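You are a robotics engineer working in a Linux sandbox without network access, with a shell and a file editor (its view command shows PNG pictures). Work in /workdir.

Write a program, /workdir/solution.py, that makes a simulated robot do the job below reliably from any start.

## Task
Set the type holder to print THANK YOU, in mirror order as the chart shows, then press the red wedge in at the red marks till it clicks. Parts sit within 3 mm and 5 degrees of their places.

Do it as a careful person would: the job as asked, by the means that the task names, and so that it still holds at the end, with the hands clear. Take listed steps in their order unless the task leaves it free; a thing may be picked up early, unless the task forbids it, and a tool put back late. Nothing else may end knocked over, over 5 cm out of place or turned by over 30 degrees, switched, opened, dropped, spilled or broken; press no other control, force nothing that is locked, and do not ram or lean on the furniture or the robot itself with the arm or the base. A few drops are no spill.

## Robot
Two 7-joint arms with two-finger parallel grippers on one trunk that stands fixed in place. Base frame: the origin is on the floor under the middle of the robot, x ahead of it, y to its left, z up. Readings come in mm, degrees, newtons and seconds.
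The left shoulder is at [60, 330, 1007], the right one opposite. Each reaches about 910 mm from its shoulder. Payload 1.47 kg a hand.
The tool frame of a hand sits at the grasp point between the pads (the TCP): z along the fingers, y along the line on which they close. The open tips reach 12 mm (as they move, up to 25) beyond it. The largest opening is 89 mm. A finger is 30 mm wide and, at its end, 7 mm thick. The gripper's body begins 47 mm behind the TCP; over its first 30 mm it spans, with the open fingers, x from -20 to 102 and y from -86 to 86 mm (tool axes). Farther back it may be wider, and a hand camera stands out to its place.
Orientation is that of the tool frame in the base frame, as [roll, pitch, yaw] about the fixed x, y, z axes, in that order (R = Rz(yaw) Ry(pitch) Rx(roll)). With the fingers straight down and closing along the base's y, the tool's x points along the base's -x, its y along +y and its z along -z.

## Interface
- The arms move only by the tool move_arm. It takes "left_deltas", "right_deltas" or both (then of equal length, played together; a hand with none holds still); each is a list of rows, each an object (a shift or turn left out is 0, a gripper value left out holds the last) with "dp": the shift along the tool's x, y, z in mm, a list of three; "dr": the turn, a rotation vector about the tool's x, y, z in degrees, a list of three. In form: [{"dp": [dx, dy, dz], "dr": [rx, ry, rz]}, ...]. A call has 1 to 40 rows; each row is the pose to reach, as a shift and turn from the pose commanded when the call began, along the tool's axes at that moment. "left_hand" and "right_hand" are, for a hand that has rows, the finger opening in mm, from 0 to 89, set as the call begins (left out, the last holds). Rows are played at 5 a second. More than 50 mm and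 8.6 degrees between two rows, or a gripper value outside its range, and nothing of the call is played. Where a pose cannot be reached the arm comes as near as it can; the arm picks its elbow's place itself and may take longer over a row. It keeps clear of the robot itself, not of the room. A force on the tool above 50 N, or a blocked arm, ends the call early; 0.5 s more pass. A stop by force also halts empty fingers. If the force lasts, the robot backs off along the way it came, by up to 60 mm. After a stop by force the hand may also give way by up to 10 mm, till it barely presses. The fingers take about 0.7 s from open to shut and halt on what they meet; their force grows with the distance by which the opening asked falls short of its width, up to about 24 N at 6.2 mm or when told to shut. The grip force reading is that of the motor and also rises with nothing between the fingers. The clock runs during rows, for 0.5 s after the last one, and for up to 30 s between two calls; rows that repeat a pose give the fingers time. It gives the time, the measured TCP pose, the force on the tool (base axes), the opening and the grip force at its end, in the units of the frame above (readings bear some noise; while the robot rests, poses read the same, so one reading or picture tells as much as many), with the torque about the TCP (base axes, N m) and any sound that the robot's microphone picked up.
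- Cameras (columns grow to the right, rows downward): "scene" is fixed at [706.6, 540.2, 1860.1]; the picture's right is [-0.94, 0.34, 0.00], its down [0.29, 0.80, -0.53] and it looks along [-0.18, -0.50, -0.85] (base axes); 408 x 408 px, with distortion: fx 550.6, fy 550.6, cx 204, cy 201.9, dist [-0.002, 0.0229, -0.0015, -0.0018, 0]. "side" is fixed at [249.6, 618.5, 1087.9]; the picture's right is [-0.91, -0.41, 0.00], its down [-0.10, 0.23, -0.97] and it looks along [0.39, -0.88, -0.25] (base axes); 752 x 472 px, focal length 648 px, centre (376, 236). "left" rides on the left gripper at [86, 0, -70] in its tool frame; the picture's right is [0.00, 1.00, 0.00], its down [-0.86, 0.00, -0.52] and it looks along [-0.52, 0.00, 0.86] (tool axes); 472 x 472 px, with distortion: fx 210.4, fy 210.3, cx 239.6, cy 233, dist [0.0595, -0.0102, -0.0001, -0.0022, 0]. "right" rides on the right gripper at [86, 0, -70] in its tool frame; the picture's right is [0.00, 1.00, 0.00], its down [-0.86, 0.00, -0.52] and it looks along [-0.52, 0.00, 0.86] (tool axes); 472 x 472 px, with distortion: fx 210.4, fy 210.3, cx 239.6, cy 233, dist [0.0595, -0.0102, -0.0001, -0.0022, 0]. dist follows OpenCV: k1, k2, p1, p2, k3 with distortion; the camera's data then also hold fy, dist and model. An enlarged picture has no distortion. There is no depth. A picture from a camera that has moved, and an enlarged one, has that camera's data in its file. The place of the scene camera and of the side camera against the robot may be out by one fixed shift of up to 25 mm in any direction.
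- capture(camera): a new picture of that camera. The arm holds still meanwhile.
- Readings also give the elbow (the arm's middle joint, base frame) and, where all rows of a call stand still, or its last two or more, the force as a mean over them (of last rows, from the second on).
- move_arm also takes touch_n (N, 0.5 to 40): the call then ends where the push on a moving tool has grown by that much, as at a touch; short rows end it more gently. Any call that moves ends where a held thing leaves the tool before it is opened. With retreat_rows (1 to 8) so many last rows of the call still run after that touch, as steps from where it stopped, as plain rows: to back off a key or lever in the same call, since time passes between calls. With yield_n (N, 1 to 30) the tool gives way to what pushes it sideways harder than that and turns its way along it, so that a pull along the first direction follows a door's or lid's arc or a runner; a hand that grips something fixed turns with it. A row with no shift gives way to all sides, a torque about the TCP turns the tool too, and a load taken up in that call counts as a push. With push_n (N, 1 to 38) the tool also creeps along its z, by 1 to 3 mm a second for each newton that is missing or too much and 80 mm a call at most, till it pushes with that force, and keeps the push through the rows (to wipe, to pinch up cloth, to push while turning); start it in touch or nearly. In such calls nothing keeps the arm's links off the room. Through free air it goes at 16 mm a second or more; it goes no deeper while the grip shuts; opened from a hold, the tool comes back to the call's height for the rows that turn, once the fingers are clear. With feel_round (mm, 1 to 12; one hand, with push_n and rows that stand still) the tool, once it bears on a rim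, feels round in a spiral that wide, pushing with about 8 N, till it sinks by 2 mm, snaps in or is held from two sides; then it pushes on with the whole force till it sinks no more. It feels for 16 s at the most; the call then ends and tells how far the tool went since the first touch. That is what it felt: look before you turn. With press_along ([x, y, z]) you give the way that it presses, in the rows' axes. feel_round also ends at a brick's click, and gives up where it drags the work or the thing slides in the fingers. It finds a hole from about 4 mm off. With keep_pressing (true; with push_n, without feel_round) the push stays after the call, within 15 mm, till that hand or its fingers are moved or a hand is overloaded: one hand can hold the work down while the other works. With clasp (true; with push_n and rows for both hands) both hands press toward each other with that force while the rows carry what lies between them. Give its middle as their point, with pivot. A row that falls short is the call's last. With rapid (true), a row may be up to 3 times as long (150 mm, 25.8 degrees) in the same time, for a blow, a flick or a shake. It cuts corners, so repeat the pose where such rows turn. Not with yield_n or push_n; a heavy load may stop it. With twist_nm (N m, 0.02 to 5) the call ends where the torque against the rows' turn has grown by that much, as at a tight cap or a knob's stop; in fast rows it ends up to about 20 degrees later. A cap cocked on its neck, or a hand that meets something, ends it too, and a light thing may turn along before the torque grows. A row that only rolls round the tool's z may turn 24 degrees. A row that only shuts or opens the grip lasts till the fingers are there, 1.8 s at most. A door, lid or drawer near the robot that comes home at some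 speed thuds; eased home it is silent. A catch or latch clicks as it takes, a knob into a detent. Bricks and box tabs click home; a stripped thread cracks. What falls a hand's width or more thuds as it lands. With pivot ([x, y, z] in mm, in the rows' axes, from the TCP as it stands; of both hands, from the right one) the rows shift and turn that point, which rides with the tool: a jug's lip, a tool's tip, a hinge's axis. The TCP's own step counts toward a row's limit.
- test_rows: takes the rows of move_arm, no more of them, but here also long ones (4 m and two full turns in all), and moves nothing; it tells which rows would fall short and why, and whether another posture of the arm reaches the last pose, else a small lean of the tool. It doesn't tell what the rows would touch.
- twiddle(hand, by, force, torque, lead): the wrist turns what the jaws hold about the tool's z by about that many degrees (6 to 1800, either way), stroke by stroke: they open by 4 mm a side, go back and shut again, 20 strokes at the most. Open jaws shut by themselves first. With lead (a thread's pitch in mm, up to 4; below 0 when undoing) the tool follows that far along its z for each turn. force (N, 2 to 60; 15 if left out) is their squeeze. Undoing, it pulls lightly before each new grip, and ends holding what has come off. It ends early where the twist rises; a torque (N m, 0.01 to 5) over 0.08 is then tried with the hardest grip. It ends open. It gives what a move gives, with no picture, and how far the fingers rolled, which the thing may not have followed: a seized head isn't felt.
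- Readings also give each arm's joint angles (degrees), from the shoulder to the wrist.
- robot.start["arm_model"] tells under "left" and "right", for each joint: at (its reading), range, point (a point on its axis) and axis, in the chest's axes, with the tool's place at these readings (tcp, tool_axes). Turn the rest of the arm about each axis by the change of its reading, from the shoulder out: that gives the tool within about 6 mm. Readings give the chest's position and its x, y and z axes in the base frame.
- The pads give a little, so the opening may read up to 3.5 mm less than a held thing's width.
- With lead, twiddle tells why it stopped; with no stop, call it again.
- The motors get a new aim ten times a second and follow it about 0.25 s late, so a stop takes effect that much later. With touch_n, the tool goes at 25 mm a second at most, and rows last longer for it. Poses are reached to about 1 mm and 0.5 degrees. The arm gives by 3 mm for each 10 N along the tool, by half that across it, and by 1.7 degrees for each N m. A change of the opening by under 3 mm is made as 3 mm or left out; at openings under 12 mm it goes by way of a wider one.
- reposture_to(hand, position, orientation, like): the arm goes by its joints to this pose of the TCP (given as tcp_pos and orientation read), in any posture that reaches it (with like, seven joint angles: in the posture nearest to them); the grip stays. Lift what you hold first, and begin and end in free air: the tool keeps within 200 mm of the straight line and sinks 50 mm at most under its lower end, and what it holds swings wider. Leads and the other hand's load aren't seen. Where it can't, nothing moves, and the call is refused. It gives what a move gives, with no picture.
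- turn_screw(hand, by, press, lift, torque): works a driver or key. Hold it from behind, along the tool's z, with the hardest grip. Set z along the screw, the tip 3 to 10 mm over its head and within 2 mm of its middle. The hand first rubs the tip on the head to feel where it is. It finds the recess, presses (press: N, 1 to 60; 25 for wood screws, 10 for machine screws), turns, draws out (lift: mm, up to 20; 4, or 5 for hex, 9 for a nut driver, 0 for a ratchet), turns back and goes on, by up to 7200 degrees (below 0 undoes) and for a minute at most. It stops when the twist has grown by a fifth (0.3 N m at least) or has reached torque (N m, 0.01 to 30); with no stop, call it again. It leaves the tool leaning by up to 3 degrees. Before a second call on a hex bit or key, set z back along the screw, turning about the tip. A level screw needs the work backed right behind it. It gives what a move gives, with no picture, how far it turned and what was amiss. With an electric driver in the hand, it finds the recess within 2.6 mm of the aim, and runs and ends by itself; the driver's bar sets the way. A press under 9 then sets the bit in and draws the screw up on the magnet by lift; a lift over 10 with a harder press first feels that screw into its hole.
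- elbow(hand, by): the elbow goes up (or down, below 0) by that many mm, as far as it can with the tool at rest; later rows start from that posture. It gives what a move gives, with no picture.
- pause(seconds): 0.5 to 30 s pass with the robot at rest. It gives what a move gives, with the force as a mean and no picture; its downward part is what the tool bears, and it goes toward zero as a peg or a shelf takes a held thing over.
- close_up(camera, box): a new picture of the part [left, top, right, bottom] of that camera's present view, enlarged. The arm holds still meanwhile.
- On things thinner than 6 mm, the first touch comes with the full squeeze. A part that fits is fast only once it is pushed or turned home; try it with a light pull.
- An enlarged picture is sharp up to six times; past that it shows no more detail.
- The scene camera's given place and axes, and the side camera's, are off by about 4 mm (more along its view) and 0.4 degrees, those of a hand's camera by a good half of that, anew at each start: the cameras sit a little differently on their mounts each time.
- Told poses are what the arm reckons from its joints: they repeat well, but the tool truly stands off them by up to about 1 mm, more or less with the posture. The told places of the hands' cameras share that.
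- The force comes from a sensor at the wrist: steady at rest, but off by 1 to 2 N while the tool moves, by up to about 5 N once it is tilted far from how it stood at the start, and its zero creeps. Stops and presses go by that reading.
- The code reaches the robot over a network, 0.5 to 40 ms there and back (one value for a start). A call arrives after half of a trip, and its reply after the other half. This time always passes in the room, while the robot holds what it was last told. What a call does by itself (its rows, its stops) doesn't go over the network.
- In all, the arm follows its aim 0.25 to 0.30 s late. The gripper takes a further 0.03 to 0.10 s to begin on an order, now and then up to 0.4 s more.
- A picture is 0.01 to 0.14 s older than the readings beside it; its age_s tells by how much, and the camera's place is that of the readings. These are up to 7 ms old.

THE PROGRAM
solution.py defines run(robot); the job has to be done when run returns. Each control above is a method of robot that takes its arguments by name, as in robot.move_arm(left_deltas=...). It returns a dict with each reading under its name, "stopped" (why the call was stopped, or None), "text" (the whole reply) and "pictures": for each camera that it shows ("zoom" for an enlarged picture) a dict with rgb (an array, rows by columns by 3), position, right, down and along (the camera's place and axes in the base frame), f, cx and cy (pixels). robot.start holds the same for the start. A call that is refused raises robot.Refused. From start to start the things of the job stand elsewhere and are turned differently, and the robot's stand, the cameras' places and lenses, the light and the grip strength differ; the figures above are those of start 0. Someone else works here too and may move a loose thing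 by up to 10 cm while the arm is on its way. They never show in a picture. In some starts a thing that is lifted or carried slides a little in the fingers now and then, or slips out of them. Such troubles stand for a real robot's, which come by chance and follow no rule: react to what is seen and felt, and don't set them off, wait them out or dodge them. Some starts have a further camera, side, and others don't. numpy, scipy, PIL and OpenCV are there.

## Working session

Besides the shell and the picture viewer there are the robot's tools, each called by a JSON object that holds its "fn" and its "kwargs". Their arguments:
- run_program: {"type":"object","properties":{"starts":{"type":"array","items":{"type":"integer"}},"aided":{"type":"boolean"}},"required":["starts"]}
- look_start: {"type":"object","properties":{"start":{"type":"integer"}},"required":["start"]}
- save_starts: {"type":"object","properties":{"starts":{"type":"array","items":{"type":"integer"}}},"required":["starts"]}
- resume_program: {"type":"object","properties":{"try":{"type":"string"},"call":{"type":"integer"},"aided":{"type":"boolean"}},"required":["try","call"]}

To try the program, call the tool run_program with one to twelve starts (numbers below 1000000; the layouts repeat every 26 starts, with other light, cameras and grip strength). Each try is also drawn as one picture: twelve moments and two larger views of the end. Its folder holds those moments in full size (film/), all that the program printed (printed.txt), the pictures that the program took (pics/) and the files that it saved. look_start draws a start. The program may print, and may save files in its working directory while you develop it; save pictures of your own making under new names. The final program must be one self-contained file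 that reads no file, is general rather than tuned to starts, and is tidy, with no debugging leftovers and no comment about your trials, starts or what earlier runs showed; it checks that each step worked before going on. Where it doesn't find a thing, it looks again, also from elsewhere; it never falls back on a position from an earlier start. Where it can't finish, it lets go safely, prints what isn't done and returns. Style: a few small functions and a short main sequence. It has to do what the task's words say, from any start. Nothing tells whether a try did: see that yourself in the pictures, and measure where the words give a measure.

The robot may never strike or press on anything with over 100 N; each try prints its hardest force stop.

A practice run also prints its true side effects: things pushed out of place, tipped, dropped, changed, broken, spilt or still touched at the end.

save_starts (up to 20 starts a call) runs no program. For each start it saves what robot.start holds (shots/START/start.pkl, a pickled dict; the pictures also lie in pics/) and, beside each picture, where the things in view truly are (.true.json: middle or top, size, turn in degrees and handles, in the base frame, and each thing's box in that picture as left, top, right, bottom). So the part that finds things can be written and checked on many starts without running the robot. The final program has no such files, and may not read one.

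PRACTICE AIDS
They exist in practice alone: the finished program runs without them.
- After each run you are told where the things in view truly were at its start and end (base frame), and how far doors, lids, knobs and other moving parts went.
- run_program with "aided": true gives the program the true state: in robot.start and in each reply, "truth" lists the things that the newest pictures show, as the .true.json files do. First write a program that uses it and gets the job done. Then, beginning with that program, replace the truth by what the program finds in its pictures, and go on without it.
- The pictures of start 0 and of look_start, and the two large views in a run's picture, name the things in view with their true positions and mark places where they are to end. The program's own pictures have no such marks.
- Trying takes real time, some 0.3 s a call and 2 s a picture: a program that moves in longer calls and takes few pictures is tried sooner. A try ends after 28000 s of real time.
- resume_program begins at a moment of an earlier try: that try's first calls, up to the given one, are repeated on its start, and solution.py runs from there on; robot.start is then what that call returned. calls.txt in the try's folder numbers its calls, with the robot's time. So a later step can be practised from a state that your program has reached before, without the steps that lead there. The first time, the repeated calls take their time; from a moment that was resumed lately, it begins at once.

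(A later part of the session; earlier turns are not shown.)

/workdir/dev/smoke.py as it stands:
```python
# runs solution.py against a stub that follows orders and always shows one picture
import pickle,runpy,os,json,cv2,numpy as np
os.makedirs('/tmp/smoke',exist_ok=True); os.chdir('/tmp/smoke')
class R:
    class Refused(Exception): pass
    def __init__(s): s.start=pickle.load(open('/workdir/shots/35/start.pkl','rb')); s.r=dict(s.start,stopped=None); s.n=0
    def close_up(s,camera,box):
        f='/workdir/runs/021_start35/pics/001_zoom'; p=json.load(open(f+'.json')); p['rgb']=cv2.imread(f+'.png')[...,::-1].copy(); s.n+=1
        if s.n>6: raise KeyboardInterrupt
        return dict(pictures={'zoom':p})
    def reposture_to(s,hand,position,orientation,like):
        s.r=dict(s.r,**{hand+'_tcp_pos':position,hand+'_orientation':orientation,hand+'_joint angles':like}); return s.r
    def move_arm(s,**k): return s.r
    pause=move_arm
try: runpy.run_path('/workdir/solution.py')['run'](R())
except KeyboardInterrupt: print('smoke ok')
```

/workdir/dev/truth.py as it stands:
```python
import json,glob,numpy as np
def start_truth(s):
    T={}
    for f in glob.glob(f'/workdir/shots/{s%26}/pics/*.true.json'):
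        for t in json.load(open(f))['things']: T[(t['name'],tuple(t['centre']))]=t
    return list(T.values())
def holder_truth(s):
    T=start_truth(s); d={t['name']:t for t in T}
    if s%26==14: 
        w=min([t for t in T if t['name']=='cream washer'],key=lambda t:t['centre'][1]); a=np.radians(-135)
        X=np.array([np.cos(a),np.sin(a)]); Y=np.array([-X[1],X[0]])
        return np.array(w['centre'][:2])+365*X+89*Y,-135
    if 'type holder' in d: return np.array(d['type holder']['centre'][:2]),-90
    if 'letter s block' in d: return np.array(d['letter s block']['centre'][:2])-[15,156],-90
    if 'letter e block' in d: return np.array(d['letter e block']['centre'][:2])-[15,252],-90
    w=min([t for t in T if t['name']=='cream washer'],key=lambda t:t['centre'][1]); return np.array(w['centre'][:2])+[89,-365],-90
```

```bash
cd /workdir; cat src/i_handle.py
```

```text
# ---------------------------------------------------------------- handling pieces

def glide_freely(arm, goal, **options):
    """Glide to a pose that has to be reached without a touch."""
    stopped = arm.glide(goal, **options)['stopped']
    if stopped or not agree(arm.tool, goal, 4, 3):
        arm.aim = arm.tool
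        raise Trouble(stopped or 'a pose was not reached')


def rise(bench, arm):
    """Go straight up until the fingers and their load are above the pieces."""
    height = bench.holder[2, 3] + 70 - arm.aim[2, 3]
    if height > 1:
        arm.glide(pose(z=height) @ arm.aim, step=8)


def pick_up(bench, arm, piece, grasp):
    """Hover over a piece, look at it once more, take it and lift it."""
    width = grasp_width(piece.shape, grasp)
    if not arm.calibrated:
        bench.look_at(piece.place, 290, arms=[arm])
    bench.make_way(arm)
    arm.grip(width + SPARE_OPENING)
    arm.travel(HOVER @ piece.pose @ grasp)
    glide_freely(arm, arm.aim)
    bench.confirm(arm, piece)
    if finger_room(piece.shape, grasp, piece.pose, bench.solids(without=piece)) < 0.5:
        raise Trouble('the fingers have no room')
    bench.pieces.remove(piece)
    glide_freely(arm, pose(z=32) @ piece.pose @ grasp, hold=1)
    glide_freely(arm, piece.pose @ grasp, step=4, touch_n=4)
    arm.grip(0)
    if not piece.shape.size[abs(grasp[:3, 1]).argmax()] - 2 < arm.opening < width + 2:
        arm.grip(arm.opening + SPARE_OPENING)
        raise Trouble('a piece is not well in the fingers')
    arm.load = piece, grasp
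    glide_freely(arm, LIFT @ arm.aim, step=8, hold=1)


def grasp_seen(arm, shape, grasp):
    """The grasp as the camera shows it, for a piece may have slid in the fingers; None if it can't be made out."""
    T = arm.tool @ inv(grasp)
    view, (across, closing, down) = arm.close_up(T[:3, 3], 30), arm.tool[:3, :3].T
    fits = []
    for x, z, turn in grid(range(-6, 7, 3), range(-6, 7, 3), range(-16, 17, 8)):
        guess = frame(Rotation.from_rotvec(turn * closing, degrees=True).as_matrix() @ T[:3, :3],
                      T[:3, 3] + x * across + z * down)
        share, seen = fit_edges(view, shape.outline, guess, shifts_and_turn(closing), (1.5, 1, 0.6))
        evidence = (share - 0.3) * len(shape.outline(apply(inv(seen), view.eye))) / 120
        fits.append((evidence - np.dot(apart(T, seen), (0.02, 0.003)), share, seen))
    _, share, seen = best(fits)
    return inv(seen) @ arm.tool if share > FAIR_FIT else None


def carry(bench, arm, target, height):
    """Bring the piece in the fingers to a height over a target. Returns whether its grasp still suits the target."""
    piece, grasp = arm.load
    ways = tracks(bench, arm.aim @ inv(grasp), target, height)
    arm.travel(pose(z=height) @ target @ grasp, apply(inv(grasp), piece.shape.points), ways)
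    glide_freely(arm, arm.aim)
    if arm.opening < 5:
        raise Trouble('a piece has slipped out')
    seen = grasp_seen(arm, piece.shape, grasp)
    suits = (seen is not None and (agree(seen, grasp, 2, 3) or arm.posture(target @ seen) is not None)
             and finger_room(piece.shape, seen, target, bench.solids()) > -1.5)
    arm.load = piece, seen if suits else grasp
    return suits


def let_go(bench, arm):
    arm.grip(arm.opening + SPARE_OPENING)
    arm.load = None
    rise(bench, arm)


def put_down(bench, arm, target):
    """Lower the piece in the fingers till it touches, and let go of it."""
    carry(bench, arm, target, 20)
    goal = target @ arm.load[1]
    glide_freely(arm, pose(z=18) @ goal, hold=1)
    if not arm.glide(pose(z=4) @ goal, step=3, touch_n=3, hold=1)['stopped']:
        arm.glide(pose(z=-8) @ goal, step=0.7, touch_n=2)
    let_go(bench, arm)


def set_aside(bench, arm):
    """Put what the fingers hold on a free part of the board, or failing that straight down."""
    (piece, grasp), solids = arm.load, bench.solids()
    for target in resting_poses(bench, piece, STANDING) + resting_poses(bench, piece, LYING):
        if (can_reach(arm, target @ grasp, 0.1) and finger_room(piece.shape, grasp, target, solids) > 0.5
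                and arm.route(LIFT @ target @ grasp, apply(inv(grasp), piece.shape.points))):
            return put_down(bench, arm, target)
    arm.glide(pose(z=-110) @ arm.aim, step=3, touch_n=2)
    let_go(bench, arm)


def insert(bench, arm, shape, slot):
    """Lower a piece into the channel, a little way off the line, and bring it up to the line."""
    if not carry(bench, arm, bench.holder @ slot, 40):
        raise Trouble('a piece has slid in the fingers')
    grasp, bench.shaken = arm.load[1], True
    hand = box((-17, 17), (-45, 45), (-30, 27)).moved(arm.tool), shape.hull.moved(arm.tool @ inv(grasp))
    bench.refit_holder(arm.picture(86, 0, 300), hand)

    def at(x, z):
        return bench.holder @ pose(x, 0, z) @ slot @ grasp

    glide_freely(arm, at(8, 32), hold=1)
    if shape is BLOCK:
        glide_freely(arm, at(8, 12), step=4, touch_n=4, hold=1)
        glide_freely(arm, at(3, 2), step=1.2, touch_n=8, hold=1)
        arm.glide(at(-4, 2), step=0.5, touch_n=3.2)
        arm.glide(pose(z=-5) @ arm.aim, step=0.7, touch_n=3.5)
    else:
        glide_freely(arm, at(0.5, 12), step=3, touch_n=6, hold=1)
        arm.glide(at(0, 0), step=0.7, touch_n=5)
    let_go(bench, arm)


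def free_hands(bench):
    """Lift the hands off the table, put down what they hold, and note where that may be found."""
    for arm in bench.arms:
        rise(bench, arm)
        if arm.load:
            if arm.opening > 5:
                set_aside(bench, arm)
            bench.leads.append(arm.tool[:3, 3])
        arm.load = None


def move(bench, piece, slot, is_due):
    """Set a piece into a slot if it is due, or bring it a step nearer to that. If it is hemmed in, move a neighbour."""
    goal = bench.holder @ slot
    plan = plan_move(bench, piece, goal, is_due)
    for other in bench.neighbours(piece):
        if not plan and (plan := plan_move(bench, other, goal, False)):
            piece = other
    if not plan:
        bench.tried, piece.setbacks = [], piece.setbacks + 1
        bench.inspect(piece)
        raise Trouble('there is no way to move a piece')
    arm, grasp, target = plan
    bench.tried.append((arm, piece.pose @ grasp))
    bench.leads, bench.shaken = [piece.place], bench.shaken or bench.on_holder(piece)
    pick_up(bench, arm, piece, grasp)
    if target is goal:
        insert(bench, arm, piece.shape, slot)
    else:
        put_down(bench, arm, target)
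    piece.pose, bench.leads = target, [target[:3, 3]]
    bench.pieces.append(piece)
    if not bench.admit(piece, slot):
        bench.inspect(piece)
    bench.leads = []


def work_on(bench, sign, slot):
    """Take the next step toward having the piece with a sign in its slot; strays on the holder come first."""
    free_hands(bench)
    while bench.leads:
        bench.look_round(bench.leads.pop())
    loose = [piece for piece in bench.pieces if piece not in bench.line]
    strays = [piece for piece in loose if bench.on_holder(piece)]
    if bench.shaken and bench.line and not strays:
        return bench.line.pop()
    pieces = strays or [piece for piece in loose if piece.sign == sign] or [piece for piece in loose if not piece.sign]
    if not pieces:
        return bench.search()
    piece = min(pieces, key=lambda piece: (piece.setbacks, apart(piece.pose, bench.holder @ slot)[0]))
    if piece.upright and not piece.known:
        bench.inspect(piece)
    is_due = piece.known and piece.sign == sign
    if is_due and bench.admit(piece, slot):
        return
    if piece.sign == sign or not piece.upright or strays:
        move(bench, piece, slot, is_due)
    elif not piece.sign:
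        bench.pieces.remove(piece)


def set_piece(bench):
    """Make the line one piece longer."""
    count, bench.tried, bench.overviews = len(bench.line), [], []
    for _ in range(26):
        sign, slot = ORDER[len(bench.line)]
        try:
            work_on(bench, sign, slot)
        except Trouble as trouble:
            print(f'{sign}: {trouble}')
        if len(bench.line) > count:
            return
    raise Trouble(f'the {sign} could not be set')


def press_wedge(bench):
    """Press on the wedge's head, with the fingers clear of the last block, harder each time till it clicks."""
    arm, over = bench.point_at(WEDGE_SLOT @ pose(11.5, 0, WEDGE.size[2] / 2))
    clicked = any(arm.glide(pose(z=-12) @ over, step=0.7, touch_n=force).get('heard') for force in (17, 22, 27))
    arm.glide(LIFT @ over)
    if not clicked:
        raise Trouble('the wedge does not click')


def proofread(bench):
    """Look at each piece of the locked line."""
    for piece, (_, slot) in zip(bench.line, ORDER):
        if not bench.holds(piece, slot):
            raise Trouble(f'the {piece.sign} is not seen in its place')


def clear_hands(bench):
    free_hands(bench)
    bench.make_way()


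# ---------------------------------------------------------------- the job

def persist(step, bench):
    """Give a step three tries."""
    for _ in range(2):
        try:
            return step(bench)
        except Trouble as trouble:
            print(f'{trouble}; trying again')
    return step(bench)


def run(robot):
    bench = Bench(robot)
    try:
        persist(Bench.find_holder, bench)
        while len(bench.line) < len(ORDER):
            set_piece(bench)
        persist(press_wedge, bench)
        persist(proofread, bench)
        print('The line is set and the wedge has clicked.')
    except (Trouble, robot.Refused) as trouble:
        print(f'Not done: {trouble}. Pieces still to be set: {[sign for sign, _ in ORDER[len(bench.line):]]}.')
    try:
        persist(clear_hands, bench)
    except (Trouble, robot.Refused) as trouble:
        print(f'The hands are not parked: {trouble}.')
```

```bash
cd /workdir; export OMP_NUM_THREADS=1; cat dev/x_log.py; cat dev/lib.py; cat dev/build.sh; ls runs/043_start104050 runs/043_start104050/pics | head -30; ls runs/043_start104050/pics | wc -l; df -h /workdir | tail -1
```

```text
# ---- dev logging
import pickle, traceback, time as _time
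_run=run
def run(robot):
    np.set_printoptions(precision=1,suppress=True,linewidth=200)
    pickle.dump({k:v for k,v in robot.start.items() if k!='pictures'},open('start.pkl','wb'))
    f=open('log.txt','w'); S=dict(n=0,b=None); rec=[]; sw=[]
    def L(*a): __import__('builtins').print(*a,file=f,flush=True)
    def hf(T):
        b=S['b']
        if b is None or b.holder is None: return T[:3,3]
        A=inv(b.holder)@T; return f"{A[:3,3]} y{yaw_of(A):.1f} t{np.degrees(np.arccos(min(1,abs(A[2,2])))):.1f}{'' if A[2,2]>0 else 'd'}"
    def wrap(name):
        g=getattr(robot,name)
        def w(**k):
            t0=S.get('t') or 0; r0=S.get('r',robot.start)
            try: r=g(**k)
            except robot.Refused as e:
                L(S['n'],'REFUSED',name,str(e)[:80],np.array(S.get(k.get('hand','right')+'_joint angles')),np.array(k.get('like'))); raise
            if name=='reposture_to':
                key=k['hand']+'_joint angles'; sw.append((S['n']+1,k['hand'],S.get(key) or robot.start[key],k['like'],r[key],r['time']-t0,r['stopped']))
            for key in ('left_joint angles','right_joint angles'): S[key]=r.get(key,S.get(key))
            S['n']+=1; S['r']=r; S['t']=r.get('time',S.get('t')); return r
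        setattr(robot,name,w)
    for n in ('move_arm','reposture_to','close_up','pause'): wrap(n)
    def dump(name,a):
        b=S['b']
        pickle.dump(dict(holder=b.holder,pieces=[(p.shape is WEDGE,p.pose,p.sign,p.known,p in b.line) for p in b.pieces],arms=[(x.joints,x.aim,x.tool,x.opening) for x in b.arms],args=[x.pose if isinstance(x,Piece) else x for x in a if isinstance(x,(np.ndarray,Piece))]),open(f"state_{S['n']}_{name}.pkl",'wb'))
    def patch(owner,name,after):
        g=owner[name] if isinstance(owner,dict) else getattr(owner,name)
        def w(*a,**k):
            try: r=g(*a,**k)
            except Trouble as e:
                L(S['n'],'!!',name,e); dump(name,a); raise
            after(r,*a,**k); return r
        if isinstance(owner,dict): owner[name]=w
        else: setattr(owner,name,w)
    G=globals()
    def snd(r): return 'HEARD '+r['heard'] if r.get('heard') else ''
    patch(Bench,'__init__',lambda r,b,rb:S.update(b=b))
    patch(Arm,'glide',lambda r,a,goal,**k:L(S['n'],'  gl',a.side[0],hf(a.tool),'e',(a.tool-goal)[:3,3]@S['b'].holder[:3,:3],'F',np.array(r[a.side+'_contact_force'])@S['b'].holder[:3,:3],'w',a.opening,k.get('touch_n',''),(r['stopped'] or '')[:60],snd(r)))
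    patch(Arm,'travel',lambda r,a,goal,*x:L(S['n'],'  tr',a.side[0],hf(a.tool),a.joints.round().astype(int),snd(S['r'])))
    patch(Arm,'calibrate',lambda r,a:(L('cal',a.side,r,a.mount_error[:3,3]) if not S.get(a.side) else None,S.update({a.side:r})))
    patch(G,'fit_piece',lambda r,v,sh,p,*x:(L(S['n'],' fit','W' if sh is WEDGE else 'B',round(r[0],2),hf(r[1])),rec.append((S['n'],'piece',sh is WEDGE,r[1],v.axes,v.eye,v.focal,v.centre))))
    patch(G,'read_block',lambda r,*a:L('   read',r[0],r[2]))
    def pb(r,sc):
        pass
    def pf(r,v,ef,T,fr,re,bl=()):
        if S.get('trace'):
            p=apply(r[1],ef(apply(inv(r[1]),v.eye))[:,0]); p=p[np.all([v.shows(p),*(~b.hides(v.eye,p) for b in bl)],axis=0)]
            S.setdefault('fits',[]).append((r[0],r[1],T,(S['n'],'edges',p,v.axes,v.eye,v.focal,v.centre)))
    patch(G,'fit_edges',pf)
    def traced(owner,name):
        g=owner[name] if isinstance(owner,dict) else getattr(owner,name)
        def w(*a,**k):
            S['trace']=S.get('trace',0)+1; S['fits']=[]
            try: return g(*a,**k)
            finally:
                S['trace']-=1
                if S['fits']:
                    T0=S['fits'][len(S['fits'])//2 if name=='grasp_seen' else 0][2]
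                    sc,T,_,r=max(S['fits'],key=lambda f:f[0]-(name=='grasp_seen')*np.dot(apart(T0,f[1]),(0.02,0.003))); rec.append(r)
                    L(S['n'],' ',name,round(sc,2),'n',len(r[2]),'d',(T-T0)[:3,3]@S['b'].holder[:3,:3],turn_of(inv(T0)@T)); S['fits']=[]
        owner.__setitem__(name,w) if isinstance(owner,dict) else setattr(owner,name,w)
    traced(G,'grasp_seen'); traced(Bench,'refit_holder'); traced(Bench,'holds')
    patch(Bench,'find_holder',lambda r,b:L('holder',b.holder[:3,3],yaw_of(b.holder)))
    patch(Bench,'survey',lambda r,b:L('SURVEY',[(p.sign,p.known,apply(inv(b.holder),p.place)[:2].round().astype(int).tolist()) for p in b.pieces]))
    patch(G,'plan_move',lambda r,b,p,s,d:(L(S['n'],'NOPLAN',p.sign,hf(p.pose)),dump('noplan',(p,s))) if r is None else L(S['n'],'PLAN',p.sign,hf(p.pose),'->',hf(r[2]),r[0].side,'grasp',r[1][:3,3],r[1][:3,2]))
    patch(G,'work_on',lambda *a:None)
    patch(G,'press_wedge',lambda *a:L(S['n'],'PRESSED time',S['t']))
    patch(G,'set_piece',lambda r,b:L(S['n'],'SET',b.line[-1].sign,hf(b.line[-1].pose),'want',ORDER[len(b.line)-1][1][0,3],'time',S['t']))
    if 'stress' in G: stress(L,S,hf)
    G['print']=lambda *a:L('>>',*a) if not str(a[0]).startswith(('The line','Not done','The hands')) else __import__('builtins').print(str(a[0])[:70])
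    try: _run(robot)
    except Exception: L(traceback.format_exc()); __import__('builtins').print(traceback.format_exc()[-300:])
    pickle.dump(rec,open('rec.pkl','wb')); pickle.dump(sw,open('sweeps.pkl','wb'))
import sys,time,glob,pickle,json; sys.path.insert(0,'/workdir/dev')
from truth import *
exec(''.join(open(f).read() for f in sorted(glob.glob('/workdir/src/[a-z]_*.py'))))
np.set_printoptions(precision=2,suppress=True,linewidth=170)
def load(run):
    D=pickle.load(open(glob.glob(f'/workdir/runs/{run}')[-1]+'/data.pkl','rb'))
    for l in D['log']: l['pic']['rgb']=cv2.imdecode(l['pic']['rgb'],1)
    return D
def view_of(l):
    v=View(l['pic'],np.eye(4) if l['tool'] is None else l['tool']@l['lens']@inv(l['tool'])); v.rgb=l['pic']['rgb']; return v
def draw(v,pts,col=(0,255,0),im=None,r=1):
    im=v.rgb.copy() if im is None else im
    for u in v.pixels(pts):
        if abs(u).max()<5000: cv2.circle(im,tuple(np.round(u*16).astype(int).tolist()),int(r*16),col,-1,cv2.LINE_AA,4)
    return im
def label(im,t,y=14,s=0.45):
    cv2.putText(im,str(t),(2,y),0,s,(0,0,0),3); cv2.putText(im,str(t),(2,y),0,s,(255,255,255),1); return im
def sheet(ims,cols,size=None,out='/workdir/v/a.png',texts=None):
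    if size: ims=[cv2.resize(i,(size,size*i.shape[0]//i.shape[1]),interpolation=cv2.INTER_AREA) for i in ims]
    if texts: ims=[label(i.copy(),t,12,0.38) for i,t in zip(ims,texts)]
    ims=list(ims)
    while len(ims)%cols: ims.append(ims[0]*0)
    cv2.imwrite(out,np.vstack([np.hstack(ims[i:i+cols]) for i in range(0,len(ims),cols)])[...,::-1])
def true_holder(s):
    H,A=holder_truth(s) if s%26!=17 else (np.array([681,-105]),-90)
    if s%26==14: H=np.array([443,-520])
    return pose(*H,773,yaw=A)
STARTS=(58,85,117,144,160,197,224,252,283)
def true_pose(s,name,c):
    t=min([t for t in start_truth(s) if t['name']==name],key=lambda t:norm(np.subtract(t['centre'],c)))
    return t,pose(*t['centre'][:2],t['foot_top_z'][0]+13.5,yaw=t['yaw'])
def things(D):
    return {(t['name'],tuple(t['centre'])):t for l in D['log'] for t in (l['truth'] or []) if 'block' in t['name'] or 'wedge' in t['name']}
def true_pose(D,key):
    t=things(D)[key]
    return t,pose(*t['centre'][:2],t['foot_top_z'][0]+13.5,yaw=t['yaw'])

class Rb: pass
def restore(run,name='*'):
    run=sorted(glob.glob('/workdir/runs/'+run+'*'))[-1]; D=pickle.load(open(sorted(glob.glob(run+f'/state_{name}.pkl'))[0],'rb'))
    r=Rb(); r.start=pickle.load(open((glob.glob(run+'/start.pkl')+[f"/workdir/shots/{int(run.split('start')[1])%26}/start.pkl"])[0],'rb')); b=Bench(r); b.furnish(D['holder'])
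    for w,T,sg,kn,ln in D['pieces']:
        p=Piece(WEDGE if w else BLOCK,T); p.sign,p.known=sg,kn; b.pieces.append(p); b.line+=[p]*ln
    for a,x in zip(b.arms,D['arms']): a.joints,a.aim,a.tool,a.opening=x
    return b,D['args']

def run_dir(run): return sorted(glob.glob('/workdir/runs/'+run+'*'))[-1]
def zooms(run):
    run=run_dir(run)
    return dict(zip([int(l.split()[0]) for l in open(run+'/calls.txt') if 'close_up' in l],sorted(glob.glob(run+'/pics/*_zoom.png'),key=lambda f:int(f.split('/')[-1].split('_')[0]))))
def zoom(run,n):
    f=zooms(run)[n]; p=json.load(open(f[:-4]+'.json')); p['rgb']=cv2.imread(f)[...,::-1].copy(); return p
def rec_view(run,n):
    rec=pickle.load(open(run_dir(run)+'/rec.pkl','rb')); r=[r for r in rec if r[0]==n][-1]
    p=zoom(run,n); v=View(p); v.rgb=p['rgb']; v.axes,v.eye,v.focal,v.centre=r[-4:]; return v,r
#!/bin/bash
cd /workdir; cat src/[a-z]_*.py "$@" > solution.py; python3 -c "import ast;ast.parse(open('solution.py').read())"; wc -l solution.py
runs/043_start104050:
calls.txt
film
film.png
pics
printed.txt
solution.py

runs/043_start104050/pics:
000_left.json
000_left.png
000_right.json
000_right.png
000_scene.json
000_scene.png
000_side.json
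000_side.png
001_zoom.json
001_zoom.png
014_zoom.json
014_zoom.png
015_zoom.json
015_zoom.png
016_zoom.json
016_zoom.png
027_zoom.json
027_zoom.png
028_zoom.json
028_zoom.png
029_zoom.json
3550
/dev/vda        252G  8.9G   73G  11% /
```

```bash
cd /workdir; tail -80 runs/043_start70247/calls.txt | cut -c1-220 | head -5; grep -n -i "left the tool" runs/043_start70247/calls.txt | cut -c1-300; wc -l runs/043_start70247/calls.txt; cat dev/sw.py
```

```text
1302 1729.3 s close_up
1303 1729.4 s close_up
1304 1729.4 s close_up
1305 1729.7 s close_up
1306 1732.3 s reposture_to
1381 runs/043_start70247/calls.txt
# sw.py RUN a b : the sweeps between two calls, in the holder's frame
exec(open('/workdir/dev/lib.py').read())
b,_=restore(sys.argv[1]); H=inv(b.holder)
for s in pickle.load(open(run_dir(sys.argv[1])+'/sweeps.pkl','rb')):
    if int(sys.argv[2])<=s[0]<=int(sys.argv[3]):
        a=b.arms[s[1]=='left']; T=H@a.chain(np.array([s[4]]))[0][0]; print(s[0],s[1][0],np.round(s[4]).astype(int),apply(T,(0,0,22)).round().astype(int),T[:3,2].round(1),(s[6] or '')[:40])
```

```bash
cd /workdir; export OMP_NUM_THREADS=1; bash dev/build.sh dev/x_log.py; python3 dev/smoke.py; head -330 runs/043_start104050/calls.txt | awk '{print $1,$2,$4}' | tr '\n' ';' | cut -c1-5000
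```

```text
1411 solution.py
smoke ok
1 0.1 close_up;2 2.6 reposture_to;3 4.3 reposture_to;4 5.9 reposture_to;5 7.7 reposture_to;6 9.4 reposture_to;7 11.1 reposture_to;8 12.7 reposture_to;9 14.3 reposture_to;10 16.3 move_arm;11 16.3 close_up;12 16.4 close_up;13 16.4 close_up;14 17.8 reposture_to;15 19.8 move_arm;16 21.3 move_arm;17 24.4 move_arm;18 25.8 move_arm;19 26.9 move_arm;20 28.3 reposture_to;21 30.4 move_arm;22 30.5 close_up;23 30.5 close_up;24 31.2 close_up;25 31.8 close_up;26 32.5 close_up;27 33.1 close_up;28 34.0 close_up;29 34.9 close_up;30 35.7 close_up;31 36.0 close_up;32 36.7 close_up;33 37.4 close_up;34 37.6 close_up;35 37.7 close_up;36 38.3 close_up;37 38.6 close_up;38 41.8 reposture_to;39 43.9 reposture_to;40 45.4 reposture_to;41 47.0 reposture_to;42 48.6 move_arm;43 48.6 close_up;44 48.6 close_up;45 49.3 close_up;46 50.0 close_up;47 50.6 close_up;48 50.8 close_up;49 51.7 close_up;50 52.7 close_up;51 53.2 close_up;52 53.3 close_up;53 53.4 close_up;54 53.4 close_up;55 54.1 close_up;56 56.3 reposture_to;57 57.7 reposture_to;58 59.2 move_arm;59 59.3 close_up;60 59.3 close_up;61 60.0 close_up;62 60.7 close_up;63 61.4 close_up;64 62.1 close_up;65 62.8 close_up;66 63.5 close_up;67 64.2 close_up;68 64.5 close_up;69 65.5 close_up;70 66.5 close_up;71 67.5 close_up;72 68.6 close_up;73 69.6 close_up;74 70.4 close_up;75 70.5 close_up;76 71.2 close_up;77 71.8 close_up;78 72.5 close_up;79 73.2 close_up;80 74.0 close_up;81 74.7 close_up;82 75.4 close_up;83 76.1 close_up;84 77.0 close_up;85 77.8 close_up;86 80.5 reposture_to;87 82.8 move_arm;88 82.9 close_up;89 82.9 close_up;90 83.5 close_up;91 84.1 close_up;92 84.7 close_up;93 85.3 close_up;94 85.9 close_up;95 86.6 close_up;96 87.2 close_up;97 87.9 close_up;98 88.6 close_up;99 89.3 close_up;100 90.0 close_up;101 90.5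 close_up;102 90.6 close_up;103 91.2 close_up;104 92.0 close_up;105 92.7 close_up;106 93.4 close_up;107 93.6 close_up;108 94.3 close_up;109 95.0 close_up;110 96.0 close_up;111 98.5 reposture_to;112 100.2 reposture_to;113 101.8 reposture_to;114 103.5 reposture_to;115 105.7 reposture_to;116 108.2 move_arm;117 108.2 close_up;118 108.3 close_up;119 108.3 close_up;120 108.6 close_up;121 108.9 close_up;122 109.0 close_up;123 109.3 close_up;124 109.6 close_up;125 112.4 reposture_to;126 113.9 reposture_to;127 115.9 move_arm;128 117.3 reposture_to;129 118.6 reposture_to;130 119.8 move_arm;131 119.8 close_up;132 120.1 close_up;133 120.3 close_up;134 121.1 close_up;135 122.2 close_up;136 123.2 close_up;137 124.0 close_up;138 126.0 move_arm;139 128.5 move_arm;140 130.2 move_arm;141 132.0 move_arm;142 133.2 reposture_to;143 134.4 reposture_to;144 135.6 move_arm;145 135.6 close_up;146 136.2 close_up;147 137.2 move_arm;148 139.2 move_arm;149 141.9 move_arm;150 144.6 move_arm;151 146.8 move_arm;152 148.6 move_arm;153 150.7 move_arm;154 152.6 reposture_to;155 154.2 reposture_to;156 155.8 reposture_to;157 157.5 move_arm;158 157.5 close_up;159 158.7 move_arm;160 161.5 move_arm;161 163.3 reposture_to;162 164.9 reposture_to;163 166.6 reposture_to;164 168.2 reposture_to;165 169.9 reposture_to;166 171.0 move_arm;167 171.1 close_up;168 171.9 close_up;169 172.0 close_up;170 173.0 close_up;171 174.1 close_up;172 175.2 close_up;173 176.2 close_up;174 177.0 close_up;175 177.8 close_up;176 178.6 close_up;177 180.5 move_arm;178 183.0 move_arm;179 184.8 move_arm;180 186.5 move_arm;181 187.5 reposture_to;182 188.9 reposture_to;183 190.3 reposture_to;184 191.7 reposture_to;185 192.7 reposture_to;186 193.9 move_arm;187 193.9 close_up;188 194.7 close_up;189 195.6 move_arm;190 197.6 move_arm;191 200.3 move_arm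;192 203.3 move_arm;193 205.3 move_arm;194 207.1 move_arm;195 209.2 move_arm;196 211.1 reposture_to;197 212.7 reposture_to;198 214.3 reposture_to;199 216.3 move_arm;200 216.3 close_up;201 217.5 move_arm;202 219.1 reposture_to;203 220.6 reposture_to;204 222.1 move_arm;205 222.1 close_up;206 222.3 close_up;207 222.7 close_up;208 223.4 close_up;209 223.5 close_up;210 224.6 close_up;211 225.7 close_up;212 226.6 close_up;213 227.6 close_up;214 228.5 close_up;215 229.5 close_up;216 230.6 close_up;217 231.5 close_up;218 232.5 close_up;219 233.4 close_up;220 234.3 close_up;221 235.3 close_up;222 236.1 close_up;223 238.7 reposture_to;224 240.3 move_arm;225 240.3 close_up;226 240.4 close_up;227 241.2 close_up;228 242.3 close_up;229 243.4 close_up;230 244.3 close_up;231 244.5 close_up;232 245.2 close_up;233 245.8 close_up;234 245.9 close_up;235 246.6 close_up;236 247.4 close_up;237 248.2 close_up;238 249.0 close_up;239 251.7 reposture_to;240 253.3 reposture_to;241 254.8 reposture_to;242 256.4 reposture_to;243 257.9 move_arm;244 258.0 close_up;245 258.0 close_up;246 258.8 close_up;247 259.7 close_up;248 260.5 close_up;249 260.6 close_up;250 261.9 close_up;251 264.2 reposture_to;252 265.8 move_arm;253 265.8 close_up;254 265.9 close_up;255 266.7 close_up;256 267.4 close_up;257 268.1 close_up;258 268.8 close_up;259 269.4 close_up;260 270.1 close_up;261 270.9 close_up;262 271.7 close_up;263 272.5 close_up;264 273.3 close_up;2
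```

View /workdir/runs/043_start104050/pics/000_scene.png

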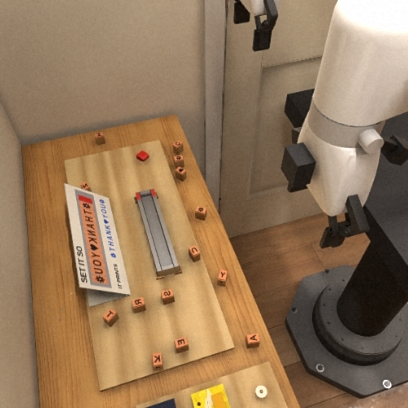

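{"fn": "run_program", "kwargs": {"starts": [104050,70247]}}

```text
start 104050: the program ran to its end; ended at 2338 s after 2467 calls; force stops 0; side effects: none; picture: runs/044_start104050/film.png
truly, at the start (base frame, mm): flower block middle [526.0, -124.0, 753.0], turned 54.0 degrees; letter u block middle [571.0, -24.0, 762.0], turned 12.0 degrees; letter o block middle [519.0, -337.0, 753.0], turned 123.0 degrees; letter y block middle [533.0, 41.0, 753.0], turned 149.0 degrees; heart block middle [537.0, -250.0, 753.0], turned 37.0 degrees; letter k block middle [692.0, 162.0, 762.0], turned 172.0 degrees; letter n block middle [755.0, -261.0, 762.0], turned -165.0 degrees; letter a block middle [523.0, 175.0, 753.0], turned -99.0 degrees; letter h block middle [700.0, -429.0, 753.0], turned 94.0 degrees; letter t block middle [755.0, 59.0, 762.0], turned 125.0 degrees; flower block middle [530.0, -290.0, 753.0], turned 89.0 degrees; red wedge middle [610.0, -333.0, 755.0], turned 127.0 degrees; cream washer middle [542.0, 260.0, 758.0], turned -90.0 degrees; letter e block middle [646.0, 147.0, 762.0], turned -90.0 degrees; letter s block middle [646.0, 51.0, 762.0], turned -90.0 degrees; cream washer middle [542.0, 320.0, 758.0], turned -90.0 degrees
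truly, at the end (base frame, mm): flower block middle [631.0, -18.0, 776.0], turned 90.0 degrees; letter u block middle [631.0, -34.0, 776.0], turned -90.0 degrees; letter o block middle [519.0, -337.0, 753.0], turned 123.0 degrees; letter y block middle [533.0, 41.0, 753.0], turned 149.0 degrees; heart block middle [515.0, -214.0, 753.0], turned 36.0 degrees; letter k block middle [692.0, 162.0, 762.0], turned 172.0 degrees; letter n block middle [755.0, -261.0, 762.0], turned -165.0 degrees; letter a block middle [523.0, 175.0, 753.0], turned -99.0 degrees; letter h block middle [700.0, -429.0, 753.0], turned 94.0 degrees; letter t block middle [755.0, 59.0, 762.0], turned 125.0 degrees; flower block middle [530.0, -290.0, 753.0], turned 89.0 degrees; red wedge middle [610.0, -333.0, 755.0], turned 127.0 degrees; spacer strip middle [528.0, 449.0, 758.0], turned -90.0 degrees; cream washer middle [542.0, 320.0, 758.0], turned -90.0 degrees; cream washer middle [542.0, 260.0, 758.0], turned -90.0 degrees; spacer strip middle [572.0, 449.0, 758.0], turned -90.0 degrees
Not done: the O could not be set. Pieces still to be set: ['O', 'Y', '

start 70247: the program ran to its end; ended at 1010 s after 681 calls; force stops 0; side effects: none; picture: runs/044_start70247/film.png
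truly, at the start (base frame, mm): flower block middle [715.0, -498.0, 753.0], turned 76.0 degrees; letter u block middle [618.0, -42.0, 762.0], turned -173.0 degrees; letter o block middle [612.0, -87.0, 762.0], turned 94.0 degrees; letter y block middle [581.0, -157.0, 748.0], turned 148.0 degrees; heart block middle [623.0, -279.0, 762.0], turned -76.0 degrees; letter k block middle [790.0, 42.0, 762.0], turned -106.0 degrees; letter n block middle [642.0, -479.0, 753.0], turned -134.0 degrees; letter a block middle [572.0, -69.0, 753.0], turned 153.0 degrees; letter h block middle [731.0, -187.0, 762.0], turned -157.0 degrees; letter t block middle [773.0, 91.0, 762.0], turned 90.0 degrees; flower block middle [621.0, -243.0, 762.0], turned -66.0 degrees; red wedge middle [570.0, -262.0, 746.0], turned 131.0 degrees; cream washer middle [592.0, 210.0, 758.0], turned -90.0 degrees; letter s block middle [696.0, 1.0, 762.0], turned -90.0 degrees; letter e block middle [696.0, 97.0, 762.0], turned -90.0 degrees; cream washer middle [592.0, 270.0, 758.0], turned -90.0 degrees
truly, at the end (base frame, mm): flower block middle [681.0, -227.0, 776.0], turned 90.0 degrees; letter u block middle [681.0, -84.0, 776.0], turned -90.0 degrees; letter o block middle [681.0, -100.0, 776.0], turned -90.0 degrees; letter y block middle [681.0, -116.0, 776.0], turned -90.0 degrees; heart block middle [681.0, -132.0, 776.0], turned -90.0 degrees; letter k block middle [681.0, -148.0, 776.0], turned -90.0 degrees; letter n block middle [681.0, -164.0, 776.0], turned -90.0 degrees; letter a block middle [681.0, -180.0, 776.0], turned -90.0 degrees; letter h block middle [681.0, -195.0, 776.0], turned -90.0 degrees; letter t block middle [681.0, -211.0, 776.0], turned -90.0 degrees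; flower block middle [681.0, -68.0, 776.0], turned -90.0 degrees; red wedge middle [681.0, -243.0, 775.0], turned 90.0 degrees; spacer strip middle [578.0, 399.0, 758.0], turned -90.0 degrees; cream washer middle [592.0, 270.0, 758.0], turned -90.0 degrees; spacer strip middle [622.0, 399.0, 758.0], turned -90.0 degrees; cream washer middle [592.0, 210.0, 758.0], turned -90.0 degrees
The line is set and the wedge has clicked.
```

```bash
cd /workdir; export OMP_NUM_THREADS=1; L=runs/044_start104050/log.txt; wc -l $L; grep -n -E "SET|PLAN|SURVEY|!!|>>" $L | cut -c1-420 | head -20; grep -A1 -E "fit B [0-9.]+ \[ *23[0-9]\.[0-9]? +-1[01][0-9]" $L | head -60
```

```text
1918 runs/044_start104050/log.txt
115:SURVEY [('N', True, [156, 124]), ('wedge', True, [228, -21]), ('wedge', True, [233, -113]), ('Y', True, [-146, -98]), ('S', True, [-157, 15]), ('flower', True, [185, -101]), ('heart', True, [145, -95]), ('flower', True, [19, -106]), ('U', True, [-80, -61]), ('E', True, [-253, 15]), ('K', True, [-268, 61]), ('R', True, [-156, 70]), ('T', True, [-165, 124])]
116:127 PLAN flower [  19.4 -106.   -19.6] y-36.0 t0.0 -> [-86.    0.    3.5] y0.0 t0.0 right grasp [-0.  0. 24.] [ 0.  0. -1.]
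146:161 SET flower [-86.    0.    3.5] y-0.0 t0.0 want -86.0 time 160.0
148:162 PLAN U [-81.8 -59.8 -10.6] y101.9 t0.0 -> [-70.   -0.    3.5] y-0.0 t0.0 right grasp [ 9.2  0.  24. ] [ 0.  0. -1.]
183:206 SET U [-70.    0.    3.5] y-0.0 t0.0 want -70.0 time 219.8
248:SURVEY [('N', True, [154, 125]), ('wedge', True, [227, -20]), ('wedge', True, [232, -111]), ('S', True, [-158, 16]), ('flower', True, [184, -100]), ('heart', True, [143, -94]), ('E', True, [-254, 16]), ('K', True, [-269, 62]), ('R', True, [-158, 71]), ('T', True, [-166, 126]), ('flower', True, [-86, 0]), ('Y', True, [-145, -97]), ('U', True, [-70, 0]), ('wedge', True, [326, 71])]
309:SURVEY [('N', True, [154, 125]), ('wedge', True, [227, -20]), ('wedge', True, [232, -111]), ('S', True, [-158, 16]), ('flower', True, [184, -100]), ('heart', True, [143, -94]), ('E', True, [-254, 16]), ('K', True, [-269, 62]), ('R', True, [-158, 71]), ('T', True, [-166, 126]), ('flower', True, [-86, 0]), ('Y', True, [-145, -97]), ('U', True, [-70, 0]), ('wedge', True, [326, 71]), ('A', True, [-283, -107])]
383:SURVEY [('N', True, [154, 125]), ('wedge', True, [227, -20]), ('wedge', True, [232, -111]), ('S', True, [-158, 16]), ('flower', True, [184, -100]), ('heart', True, [143, -94]), ('E', True, [-254, 16]), ('K', True, [-269, 62]), ('R', True, [-158, 71]), ('T', True, [-166, 126]), ('flower', True, [-86, 0]), ('Y', True, [-145, -97]), ('U', True, [-70, 0]), ('wedge', True, [326, 71]), ('A', True, [-283, -107])]
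444:SURVEY [('wedge', True, [227, -20]), ('wedge', True, [232, -111]), ('S', True, [-158, 16]), ('flower', True, [184, -100]), ('heart', True, [143, -94]), ('E', True, [-254, 16]), ('K', True, [-269, 62]), ('R', True, [-158, 71]), ('T', True, [-166, 126]), ('flower', True, [-86, 0]), ('U', True, [-70, 0]), ('wedge', True, [326, 71]), ('A', True, [-283, -107]), ('N', True, [154, 125]), ('Y', True, [-147, -97])]
508:SURVEY [('wedge', True, [227, -20]), ('wedge', True, [232, -111]), ('S', True, [-158, 16]), ('flower', True, [184, -100]), ('E', True, [-254, 16]), ('K', True, [-269, 62]), ('R', True, [-158, 71]), ('T', True, [-166, 126]), ('flower', True, [-86, 0]), ('U', True, [-70, 0]), ('wedge', True, [326, 71]), ('A', True, [-283, -107]), ('N', True, [154, 125]), ('heart', True, [145, -94]), ('Y', True, [-145, -98])]
565:SURVEY [('wedge', True, [227, -20]), ('wedge', True, [232, -111]), ('S', True, [-158, 16]), ('flower', True, [184, -100]), ('E', True, [-254, 16]), ('K', True, [-269, 62]), ('R', True, [-158, 71]), ('T', True, [-166, 126]), ('flower', True, [-86, 0]), ('U', True, [-70, 0]), ('wedge', True, [326, 71]), ('A', True, [-283, -107]), ('N', True, [154, 125]), ('heart', True, [145, -94]), ('Y', True, [-145, -98])]
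639:SURVEY [('wedge', True, [227, -20]), ('wedge', True, [232, -111]), ('S', True, [-158, 16]), ('flower', True, [184, -100]), ('E', True, [-254, 16]), ('K', True, [-269, 62]), ('T', True, [-166, 126]), ('flower', True, [-86, 0]), ('U', True, [-70, 0]), ('wedge', True, [326, 71]), ('A', True, [-283, -107]), ('N', True, [154, 125]), ('heart', True, [146, -93]), ('Y', True, [-145, -97]), ('R', True, [-157, 70])]
713:SURVEY [('wedge', True, [227, -20]), ('wedge', True, [232, -111]), ('S', True, [-158, 16]), ('flower', True, [184, -100]), ('E', True, [-254, 16]), ('K', True, [-269, 62]), ('T', True, [-166, 126]), ('flower', True, [-86, 0]), ('U', True, [-70, 0]), ('wedge', True, [326, 71]), ('A', True, [-283, -107]), ('heart', True, [146, -93]), ('Y', True, [-145, -97]), ('R', True, [-157, 70]), ('N', True, [154, 125])]
779:SURVEY [('wedge', True, [227, -20]), ('wedge', True, [232, -111]), ('S', True, [-158, 16]), ('flower', True, [184, -100]), ('E', True, [-254, 16]), ('K', True, [-269, 62]), ('T', True, [-166, 126]), ('flower', True, [-86, 0]), ('U', True, [-70, 0]), ('wedge', True, [326, 71]), ('A', True, [-283, -107]), ('heart', True, [146, -93]), ('R', True, [-157, 70]), ('N', True, [154, 125]), ('Y', True, [-145, -98])]
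837:SURVEY [('wedge', True, [227, -20]), ('wedge', True, [232, -111]), ('S', True, [-158, 16]), ('flower', True, [184, -100]), ('E', True, [-254, 16]), ('K', True, [-269, 62]), ('T', True, [-166, 126]), ('flower', True, [-86, 0]), ('U', True, [-70, 0]), ('wedge', True, [326, 71]), ('A', True, [-283, -107]), ('heart', True, [146, -93]), ('R', True, [-157, 70]), ('N', True, [154, 125]), ('Y', True, [-145, -98])]
914:SURVEY [('wedge', True, [227, -20]), ('wedge', True, [232, -111]), ('S', True, [-158, 16]), ('flower', True, [184, -100]), ('E', True, [-254, 16]), ('K', True, [-269, 62]), ('T', True, [-166, 126]), ('flower', True, [-86, 0]), ('U', True, [-70, 0]), ('wedge', True, [326, 71]), ('A', True, [-283, -107]), ('heart', True, [146, -93]), ('R', True, [-157, 70]), ('N', True, [154, 125]), ('Y', True, [-145, -98])]
982:SURVEY [('wedge', True, [227, -20]), ('wedge', True, [232, -111]), ('S', True, [-158, 16]), ('flower', True, [184, -100]), ('E', True, [-254, 16]), ('K', True, [-269, 62]), ('T', True, [-166, 126]), ('flower', True, [-86, 0]), ('U', True, [-70, 0]), ('wedge', True, [326, 71]), ('A', True, [-283, -107]), ('heart', True, [146, -93]), ('R', True, [-157, 70]), ('N', True, [154, 125]), ('Y', True, [-147, -97]), ('hear
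1043:SURVEY [('wedge', True, [227, -20]), ('wedge', True, [232, -111]), ('S', True, [-158, 16]), ('flower', True, [184, -100]), ('E', True, [-254, 16]), ('K', True, [-269, 62]), ('T', True, [-166, 126]), ('flower', True, [-86, 0]), ('U', True, [-70, 0]), ('wedge', True, [326, 71]), ('A', True, [-283, -107]), ('heart', True, [146, -93]), ('R', True, [-157, 70]), ('N', True, [154, 125]), ('heart', True, [108, -115]), (
1104:SURVEY [('wedge', True, [227, -20]), ('wedge', True, [232, -111]), ('S', True, [-158, 16]), ('flower', True, [184, -100]), ('E', True, [-254, 16]), ('K', True, [-269, 62]), ('T', True, [-166, 126]), ('flower', True, [-86, 0]), ('U', True, [-70, 0]), ('wedge', True, [326, 71]), ('A', True, [-283, -107]), ('heart', True, [146, -93]), ('R', True, [-157, 70]), ('N', True, [154, 125]), ('heart', True, [108, -115]), (
1188:SURVEY [('wedge', True, [227, -20]), ('wedge', True, [232, -111]), ('S', True, [-158, 16]), ('E', True, [-254, 16]), ('K', True, [-269, 62]), ('T', True, [-166, 126]), ('flower', True, [-86, 0]), ('U', True, [-70, 0]), ('wedge', True, [326, 71]), ('A', True, [-283, -107]), ('heart', True, [146, -93]), ('R', True, [-157, 70]), ('N', True, [154, 125]), ('heart', True, [108, -115]), ('Y', True, [-146, -98]), ('flow
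57  fit B 0.18 [ 230.  -109.4  -25.2] y86.7 t90.0
59   tr r [  -0.3 -120.   195.5] y90.0 t0.1d [ 25   7   2 109   0  64  27] 
--
662  fit B 0.29 [ 236.9 -106.9  -22.2] y-3.7 t90.0
663   tr r [-108.1  -49.5  196. ] y-0.0 t0.2d [ 33  30  -1  76   0  74 123] 
--
811  fit B 0.28 [ 233.8 -104.2  -25.2] y1.0 t90.0
812  fit B 0.26 [ 247.9 -102.7  -19.6] y123.0 t0.0
--
1525  fit B 0.24 [ 237.6 -110.9  -19.6] y112.5 t0.0
1526  fit B 0.24 [ 240.1 -117.1  -19.6] y-107.7 t0.0
--
1875  fit B 0.24 [ 230.9 -119.8  -25.2] y74.4 t90.0
1876  fit B 0.19 [206.1 -97.  -22.2] y-155.9 t90.0
```

```bash
cd /workdir; export OMP_NUM_THREADS=1; L=runs/044_start104050/log.txt; sed -n 1,115p $L | cut -c1-120 | grep -E "fit W|fit B|read" | head -90 | paste - - | head -50; cat dev/show.py
```

```text
23  fit B 0.25 [ 208.7 -106.6  -25.2] y80.6 t90.0	24  fit B 0.36 [  14.6 -103.2  -25.2] y-49.0 t90.0
25  fit B 0.23 [190.1 -95.8 -22.1] y124.4 t90.0	26  fit B 0.2 [181.4 -82.2 -19.6] y97.6 t0.0
27  fit B 0.18 [105.8  -5.2   7.8] y-35.8 t90.0	28  fit B 0.23 [18.7  3.7  8.2] y-5.1 t31.8
29  fit B 0.25 [114.6  19.7   7.8] y80.6 t90.0	30  fit B 0.73 [155.7 124.2 -10.6] y105.1 t0.0
   read N True	31  fit B 0.86 [155.7 124.2 -10.6] y105.1 t0.0
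32  fit B 0.29 [207.2 177.8 -19.6] y24.1 t78.5d	33  fit W 0.72 [227.7 -21.1 -18. ] y51.0 t90.0
35  fit B 0.19 [218.9 -93.9 -25.2] y101.2 t90.0	36  fit B 0.22 [ 200.4 -101.5  -22.1] y-178.9 t90.0
37  fit B 0.19 [191.6 -96.3 -22.1] y168.8 t90.0	38  fit B 0.15 [277.   66.1 -10.6] y-144.5 t0.0
39  fit B 0.27 [331.8  72.3 -22.1] y-91.8 t90.0	40  fit W 0.47 [328.7  68.3 -21.4] y-176.4 t0.0d
47  fit B 0.21 [232.  -96.1 -19.6] y-179.4 t0.0	48  fit B 0.25 [ 20.6 -82.6 -22.1] y89.6 t90.0
49  fit B 0.29 [146.6 -87.7 -19.6] y-155.0 t0.0	50  fit B 0.23 [106.7 -13.2  10.9] y-6.4 t90.0
51  fit B 0.25 [111.6 -13.1  10.9] y3.7 t90.0	52  fit B 0.13 [ 80.7 -12.1  13.4] y118.4 t0.0
53  fit W 0.56 [ 232.7 -112.5  -20.8] y32.2 t80.4	54  fit W 0 [ 182.9 -101.3   -8. ] y90.1 t0.0
56  fit B 0.15 [267.5 -99.9 -19.6] y-117.0 t0.0	57  fit B 0.18 [ 230.  -109.4  -25.2] y86.7 t90.0
62  fit B 0.59 [-146.2  -98.3  -19.6] y-121.7 t0.0	   read Y True
63  fit B 0.22 [-38.4 -86.1 -21.2] y-65.5 t76.8	64  fit B 0.36 [-285.7 -109.1  -19.6] y172.0 t0.0
65  fit B 0.28 [-130.9 -100.6  -15.7] y79.6 t27.1	66  fit B 0.19 [-126.8 -102.4  -19.6] y144.0 t0.0
67  fit B 0.21 [-139.6  -89.8  -22.1] y162.6 t90.0	68  fit B 0.19 [ -3.  -89.5 -19.6] y94.7 t0.0
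69  fit B 0.56 [-81.3 -60.4 -10.6] y101.8 t0.0	   read U True
70  fit B 0.76 [-81.2 -60.6 -10.6] y103.2 t0.0	71  fit B 0.14 [-15.1 -15.8  13.4] y-94.9 t0.0
72  fit B 0.11 [ -4.3 -14.3  13.4] y-126.3 t0.0	73  fit B 0.27 [-88.3 -12.   10.9] y-2.1 t90.0
74  fit B 0.1 [-63.1  -0.6   3.4] y176.9 t0.0	75  fit B 0.16 [ 1.8  8.1 13.4] y89.9 t0.0
76  fit B 0.21 [-78.4  -0.4   3.4] y179.6 t0.0	77  fit B 0.65 [-156.8   15.   -10.6] y179.7 t0.0
   read S True	79  fit B 0.2 [ 15.2 -89.2 -19.6] y88.5 t0.0
80  fit B 0.35 [185.  -97.9 -19.6] y177.6 t0.0	81  fit B 0.55 [ 184.9 -101.2  -19.6] y178.4 t0.0
   read flower True	82  fit B 0.68 [144.6 -94.9 -19.6] y127.0 t0.0
   read heart True	83  fit B 0.22 [129.7 -88.3 -22.1] y-143.1 t90.0
84  fit B 0.17 [ 22.8 -99.9 -25.2] y114.5 t90.0	85  fit B 0.21 [ 84.9 -11.    7.8] y-140.5 t90.0
86  fit B 0.24 [56.6 -2.5  6.8] y173.0 t31.3	87  fit W 0.25 [  20.5 -110.2  -21.4] y144.9 t0.0d
91  fit B 0.18 [-262.  -145.2  -25.2] y90.6 t90.0	92  fit B 0.19 [-276.7 -116.3  -22.1] y-2.0 t90.0
93  fit B 0.26 [-248.4  -88.8  -21.4] y173.3 t87.5d	94  fit B 0.22 [-271.6 -105.6  -19.6] y140.8 t0.0
95  fit B 0.31 [-291.9  -53.4  -19.6] y91.6 t0.0	96  fit B 0.33 [-291.9  -53.3  -19.6] y91.5 t0.0
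97  fit B 0.26 [-291.9  -52.2  -19.6] y84.0 t0.0	98  fit B 0.38 [-309.6  -33.5  -18.3] y-179.9 t78.5d
99  fit B 0.35 [-286.     0.   -18.5] y0.0 t74.9d	100  fit B 0.2 [-251.6   20.8  -13.1] y-2.6 t90.0
101  fit W 0 [-280.6 -110.2   -8. ] y90.1 t0.0	103  fit B 0.18 [-169.  -160.2  -19.6] y-148.4 t0.0
104  fit B 0.14 [-207.4 -116.8  -22.1] y-2.3 t90.0	105  fit B 0.18 [-213.7 -144.5  -25.2] y89.6 t90.0
106  fit B 0.19 [-126.2 -105.1  -19.6] y-95.7 t0.0	107  fit B 0.27 [  24.7 -103.9  -25.2] y-118.8 t90.0
108  fit B 0.13 [-235.  -124.8  -25.2] y91.5 t90.0	109  fit B 0.71 [  19.4 -106.   -19.6] y144.0 t0.0
   read flower True	110  fit B 0.71 [-80.3 -60.8 -10.6] y101.9 t0.0
111  fit B 0.13 [-185.8 -101.4  -19.6] y85.5 t0.0	112  fit B 0.27 [-229.4  -88.7  -19.2] y178.3 t87.6d
113  fit B 0.19 [-164.  -100.3  -19.6] y177.8 t0.0	114  fit B 0.13 [-77.4 -11.   13.4] y141.9 t0.0
123  fit B 0.8 [-252.7   15.1  -10.6] y179.7 t0.0	   read E True
124  fit B 0.77 [-267.8   61.1  -10.6] y82.0 t0.0	   read K True
126  fit B 0.73 [-156.4   70.3  -10.6] y179.3 t0.0	   read R True
127  fit B 0.79 [-164.6  124.5  -10.6] y-145.4 t0.0	   read T True
# show.py RUN n1 n2 ... : pictures with their fits
exec(open('/workdir/dev/lib.py').read())
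import os
run=sorted(glob.glob('/workdir/runs/'+sys.argv[1]+'*'))[-1]; rec=pickle.load(open(run+'/rec.pkl','rb')); ims=[]; tx=[]
Z=dict(zip([int(l.split()[0]) for l in open(run+'/calls.txt') if 'close_up' in l],sorted(glob.glob(run+'/pics/*_zoom.png'),key=lambda f:int(f.split('/')[-1].split('_')[0]))))
for n in map(int,sys.argv[2:]):
    im=cv2.imread(Z[n])[...,::-1].copy()
    for r in rec:
        if r[0]!=n: continue
        v=View.__new__(View); v.axes,v.eye,v.focal,v.centre=r[-4:]
        if r[1]=='piece': T=r[3]; pts=apply(T,(WEDGE if r[2] else BLOCK).outline(apply(inv(T),v.eye))[:,0])
        else: pts=r[2]
        im=draw(v,pts,im=im,r=1.3)
    ims.append(im); tx.append(n)
c=int(os.environ.get('C',min(4,len(ims)))); sheet(ims,c,min(472,1600//c),texts=tx)
```

```bash
cd /workdir; export OMP_NUM_THREADS=1; python3 dev/show.py 044_start104050 22 23 25 40 46 53 54 62 81 87 109 123
```

```text
(no output)
```

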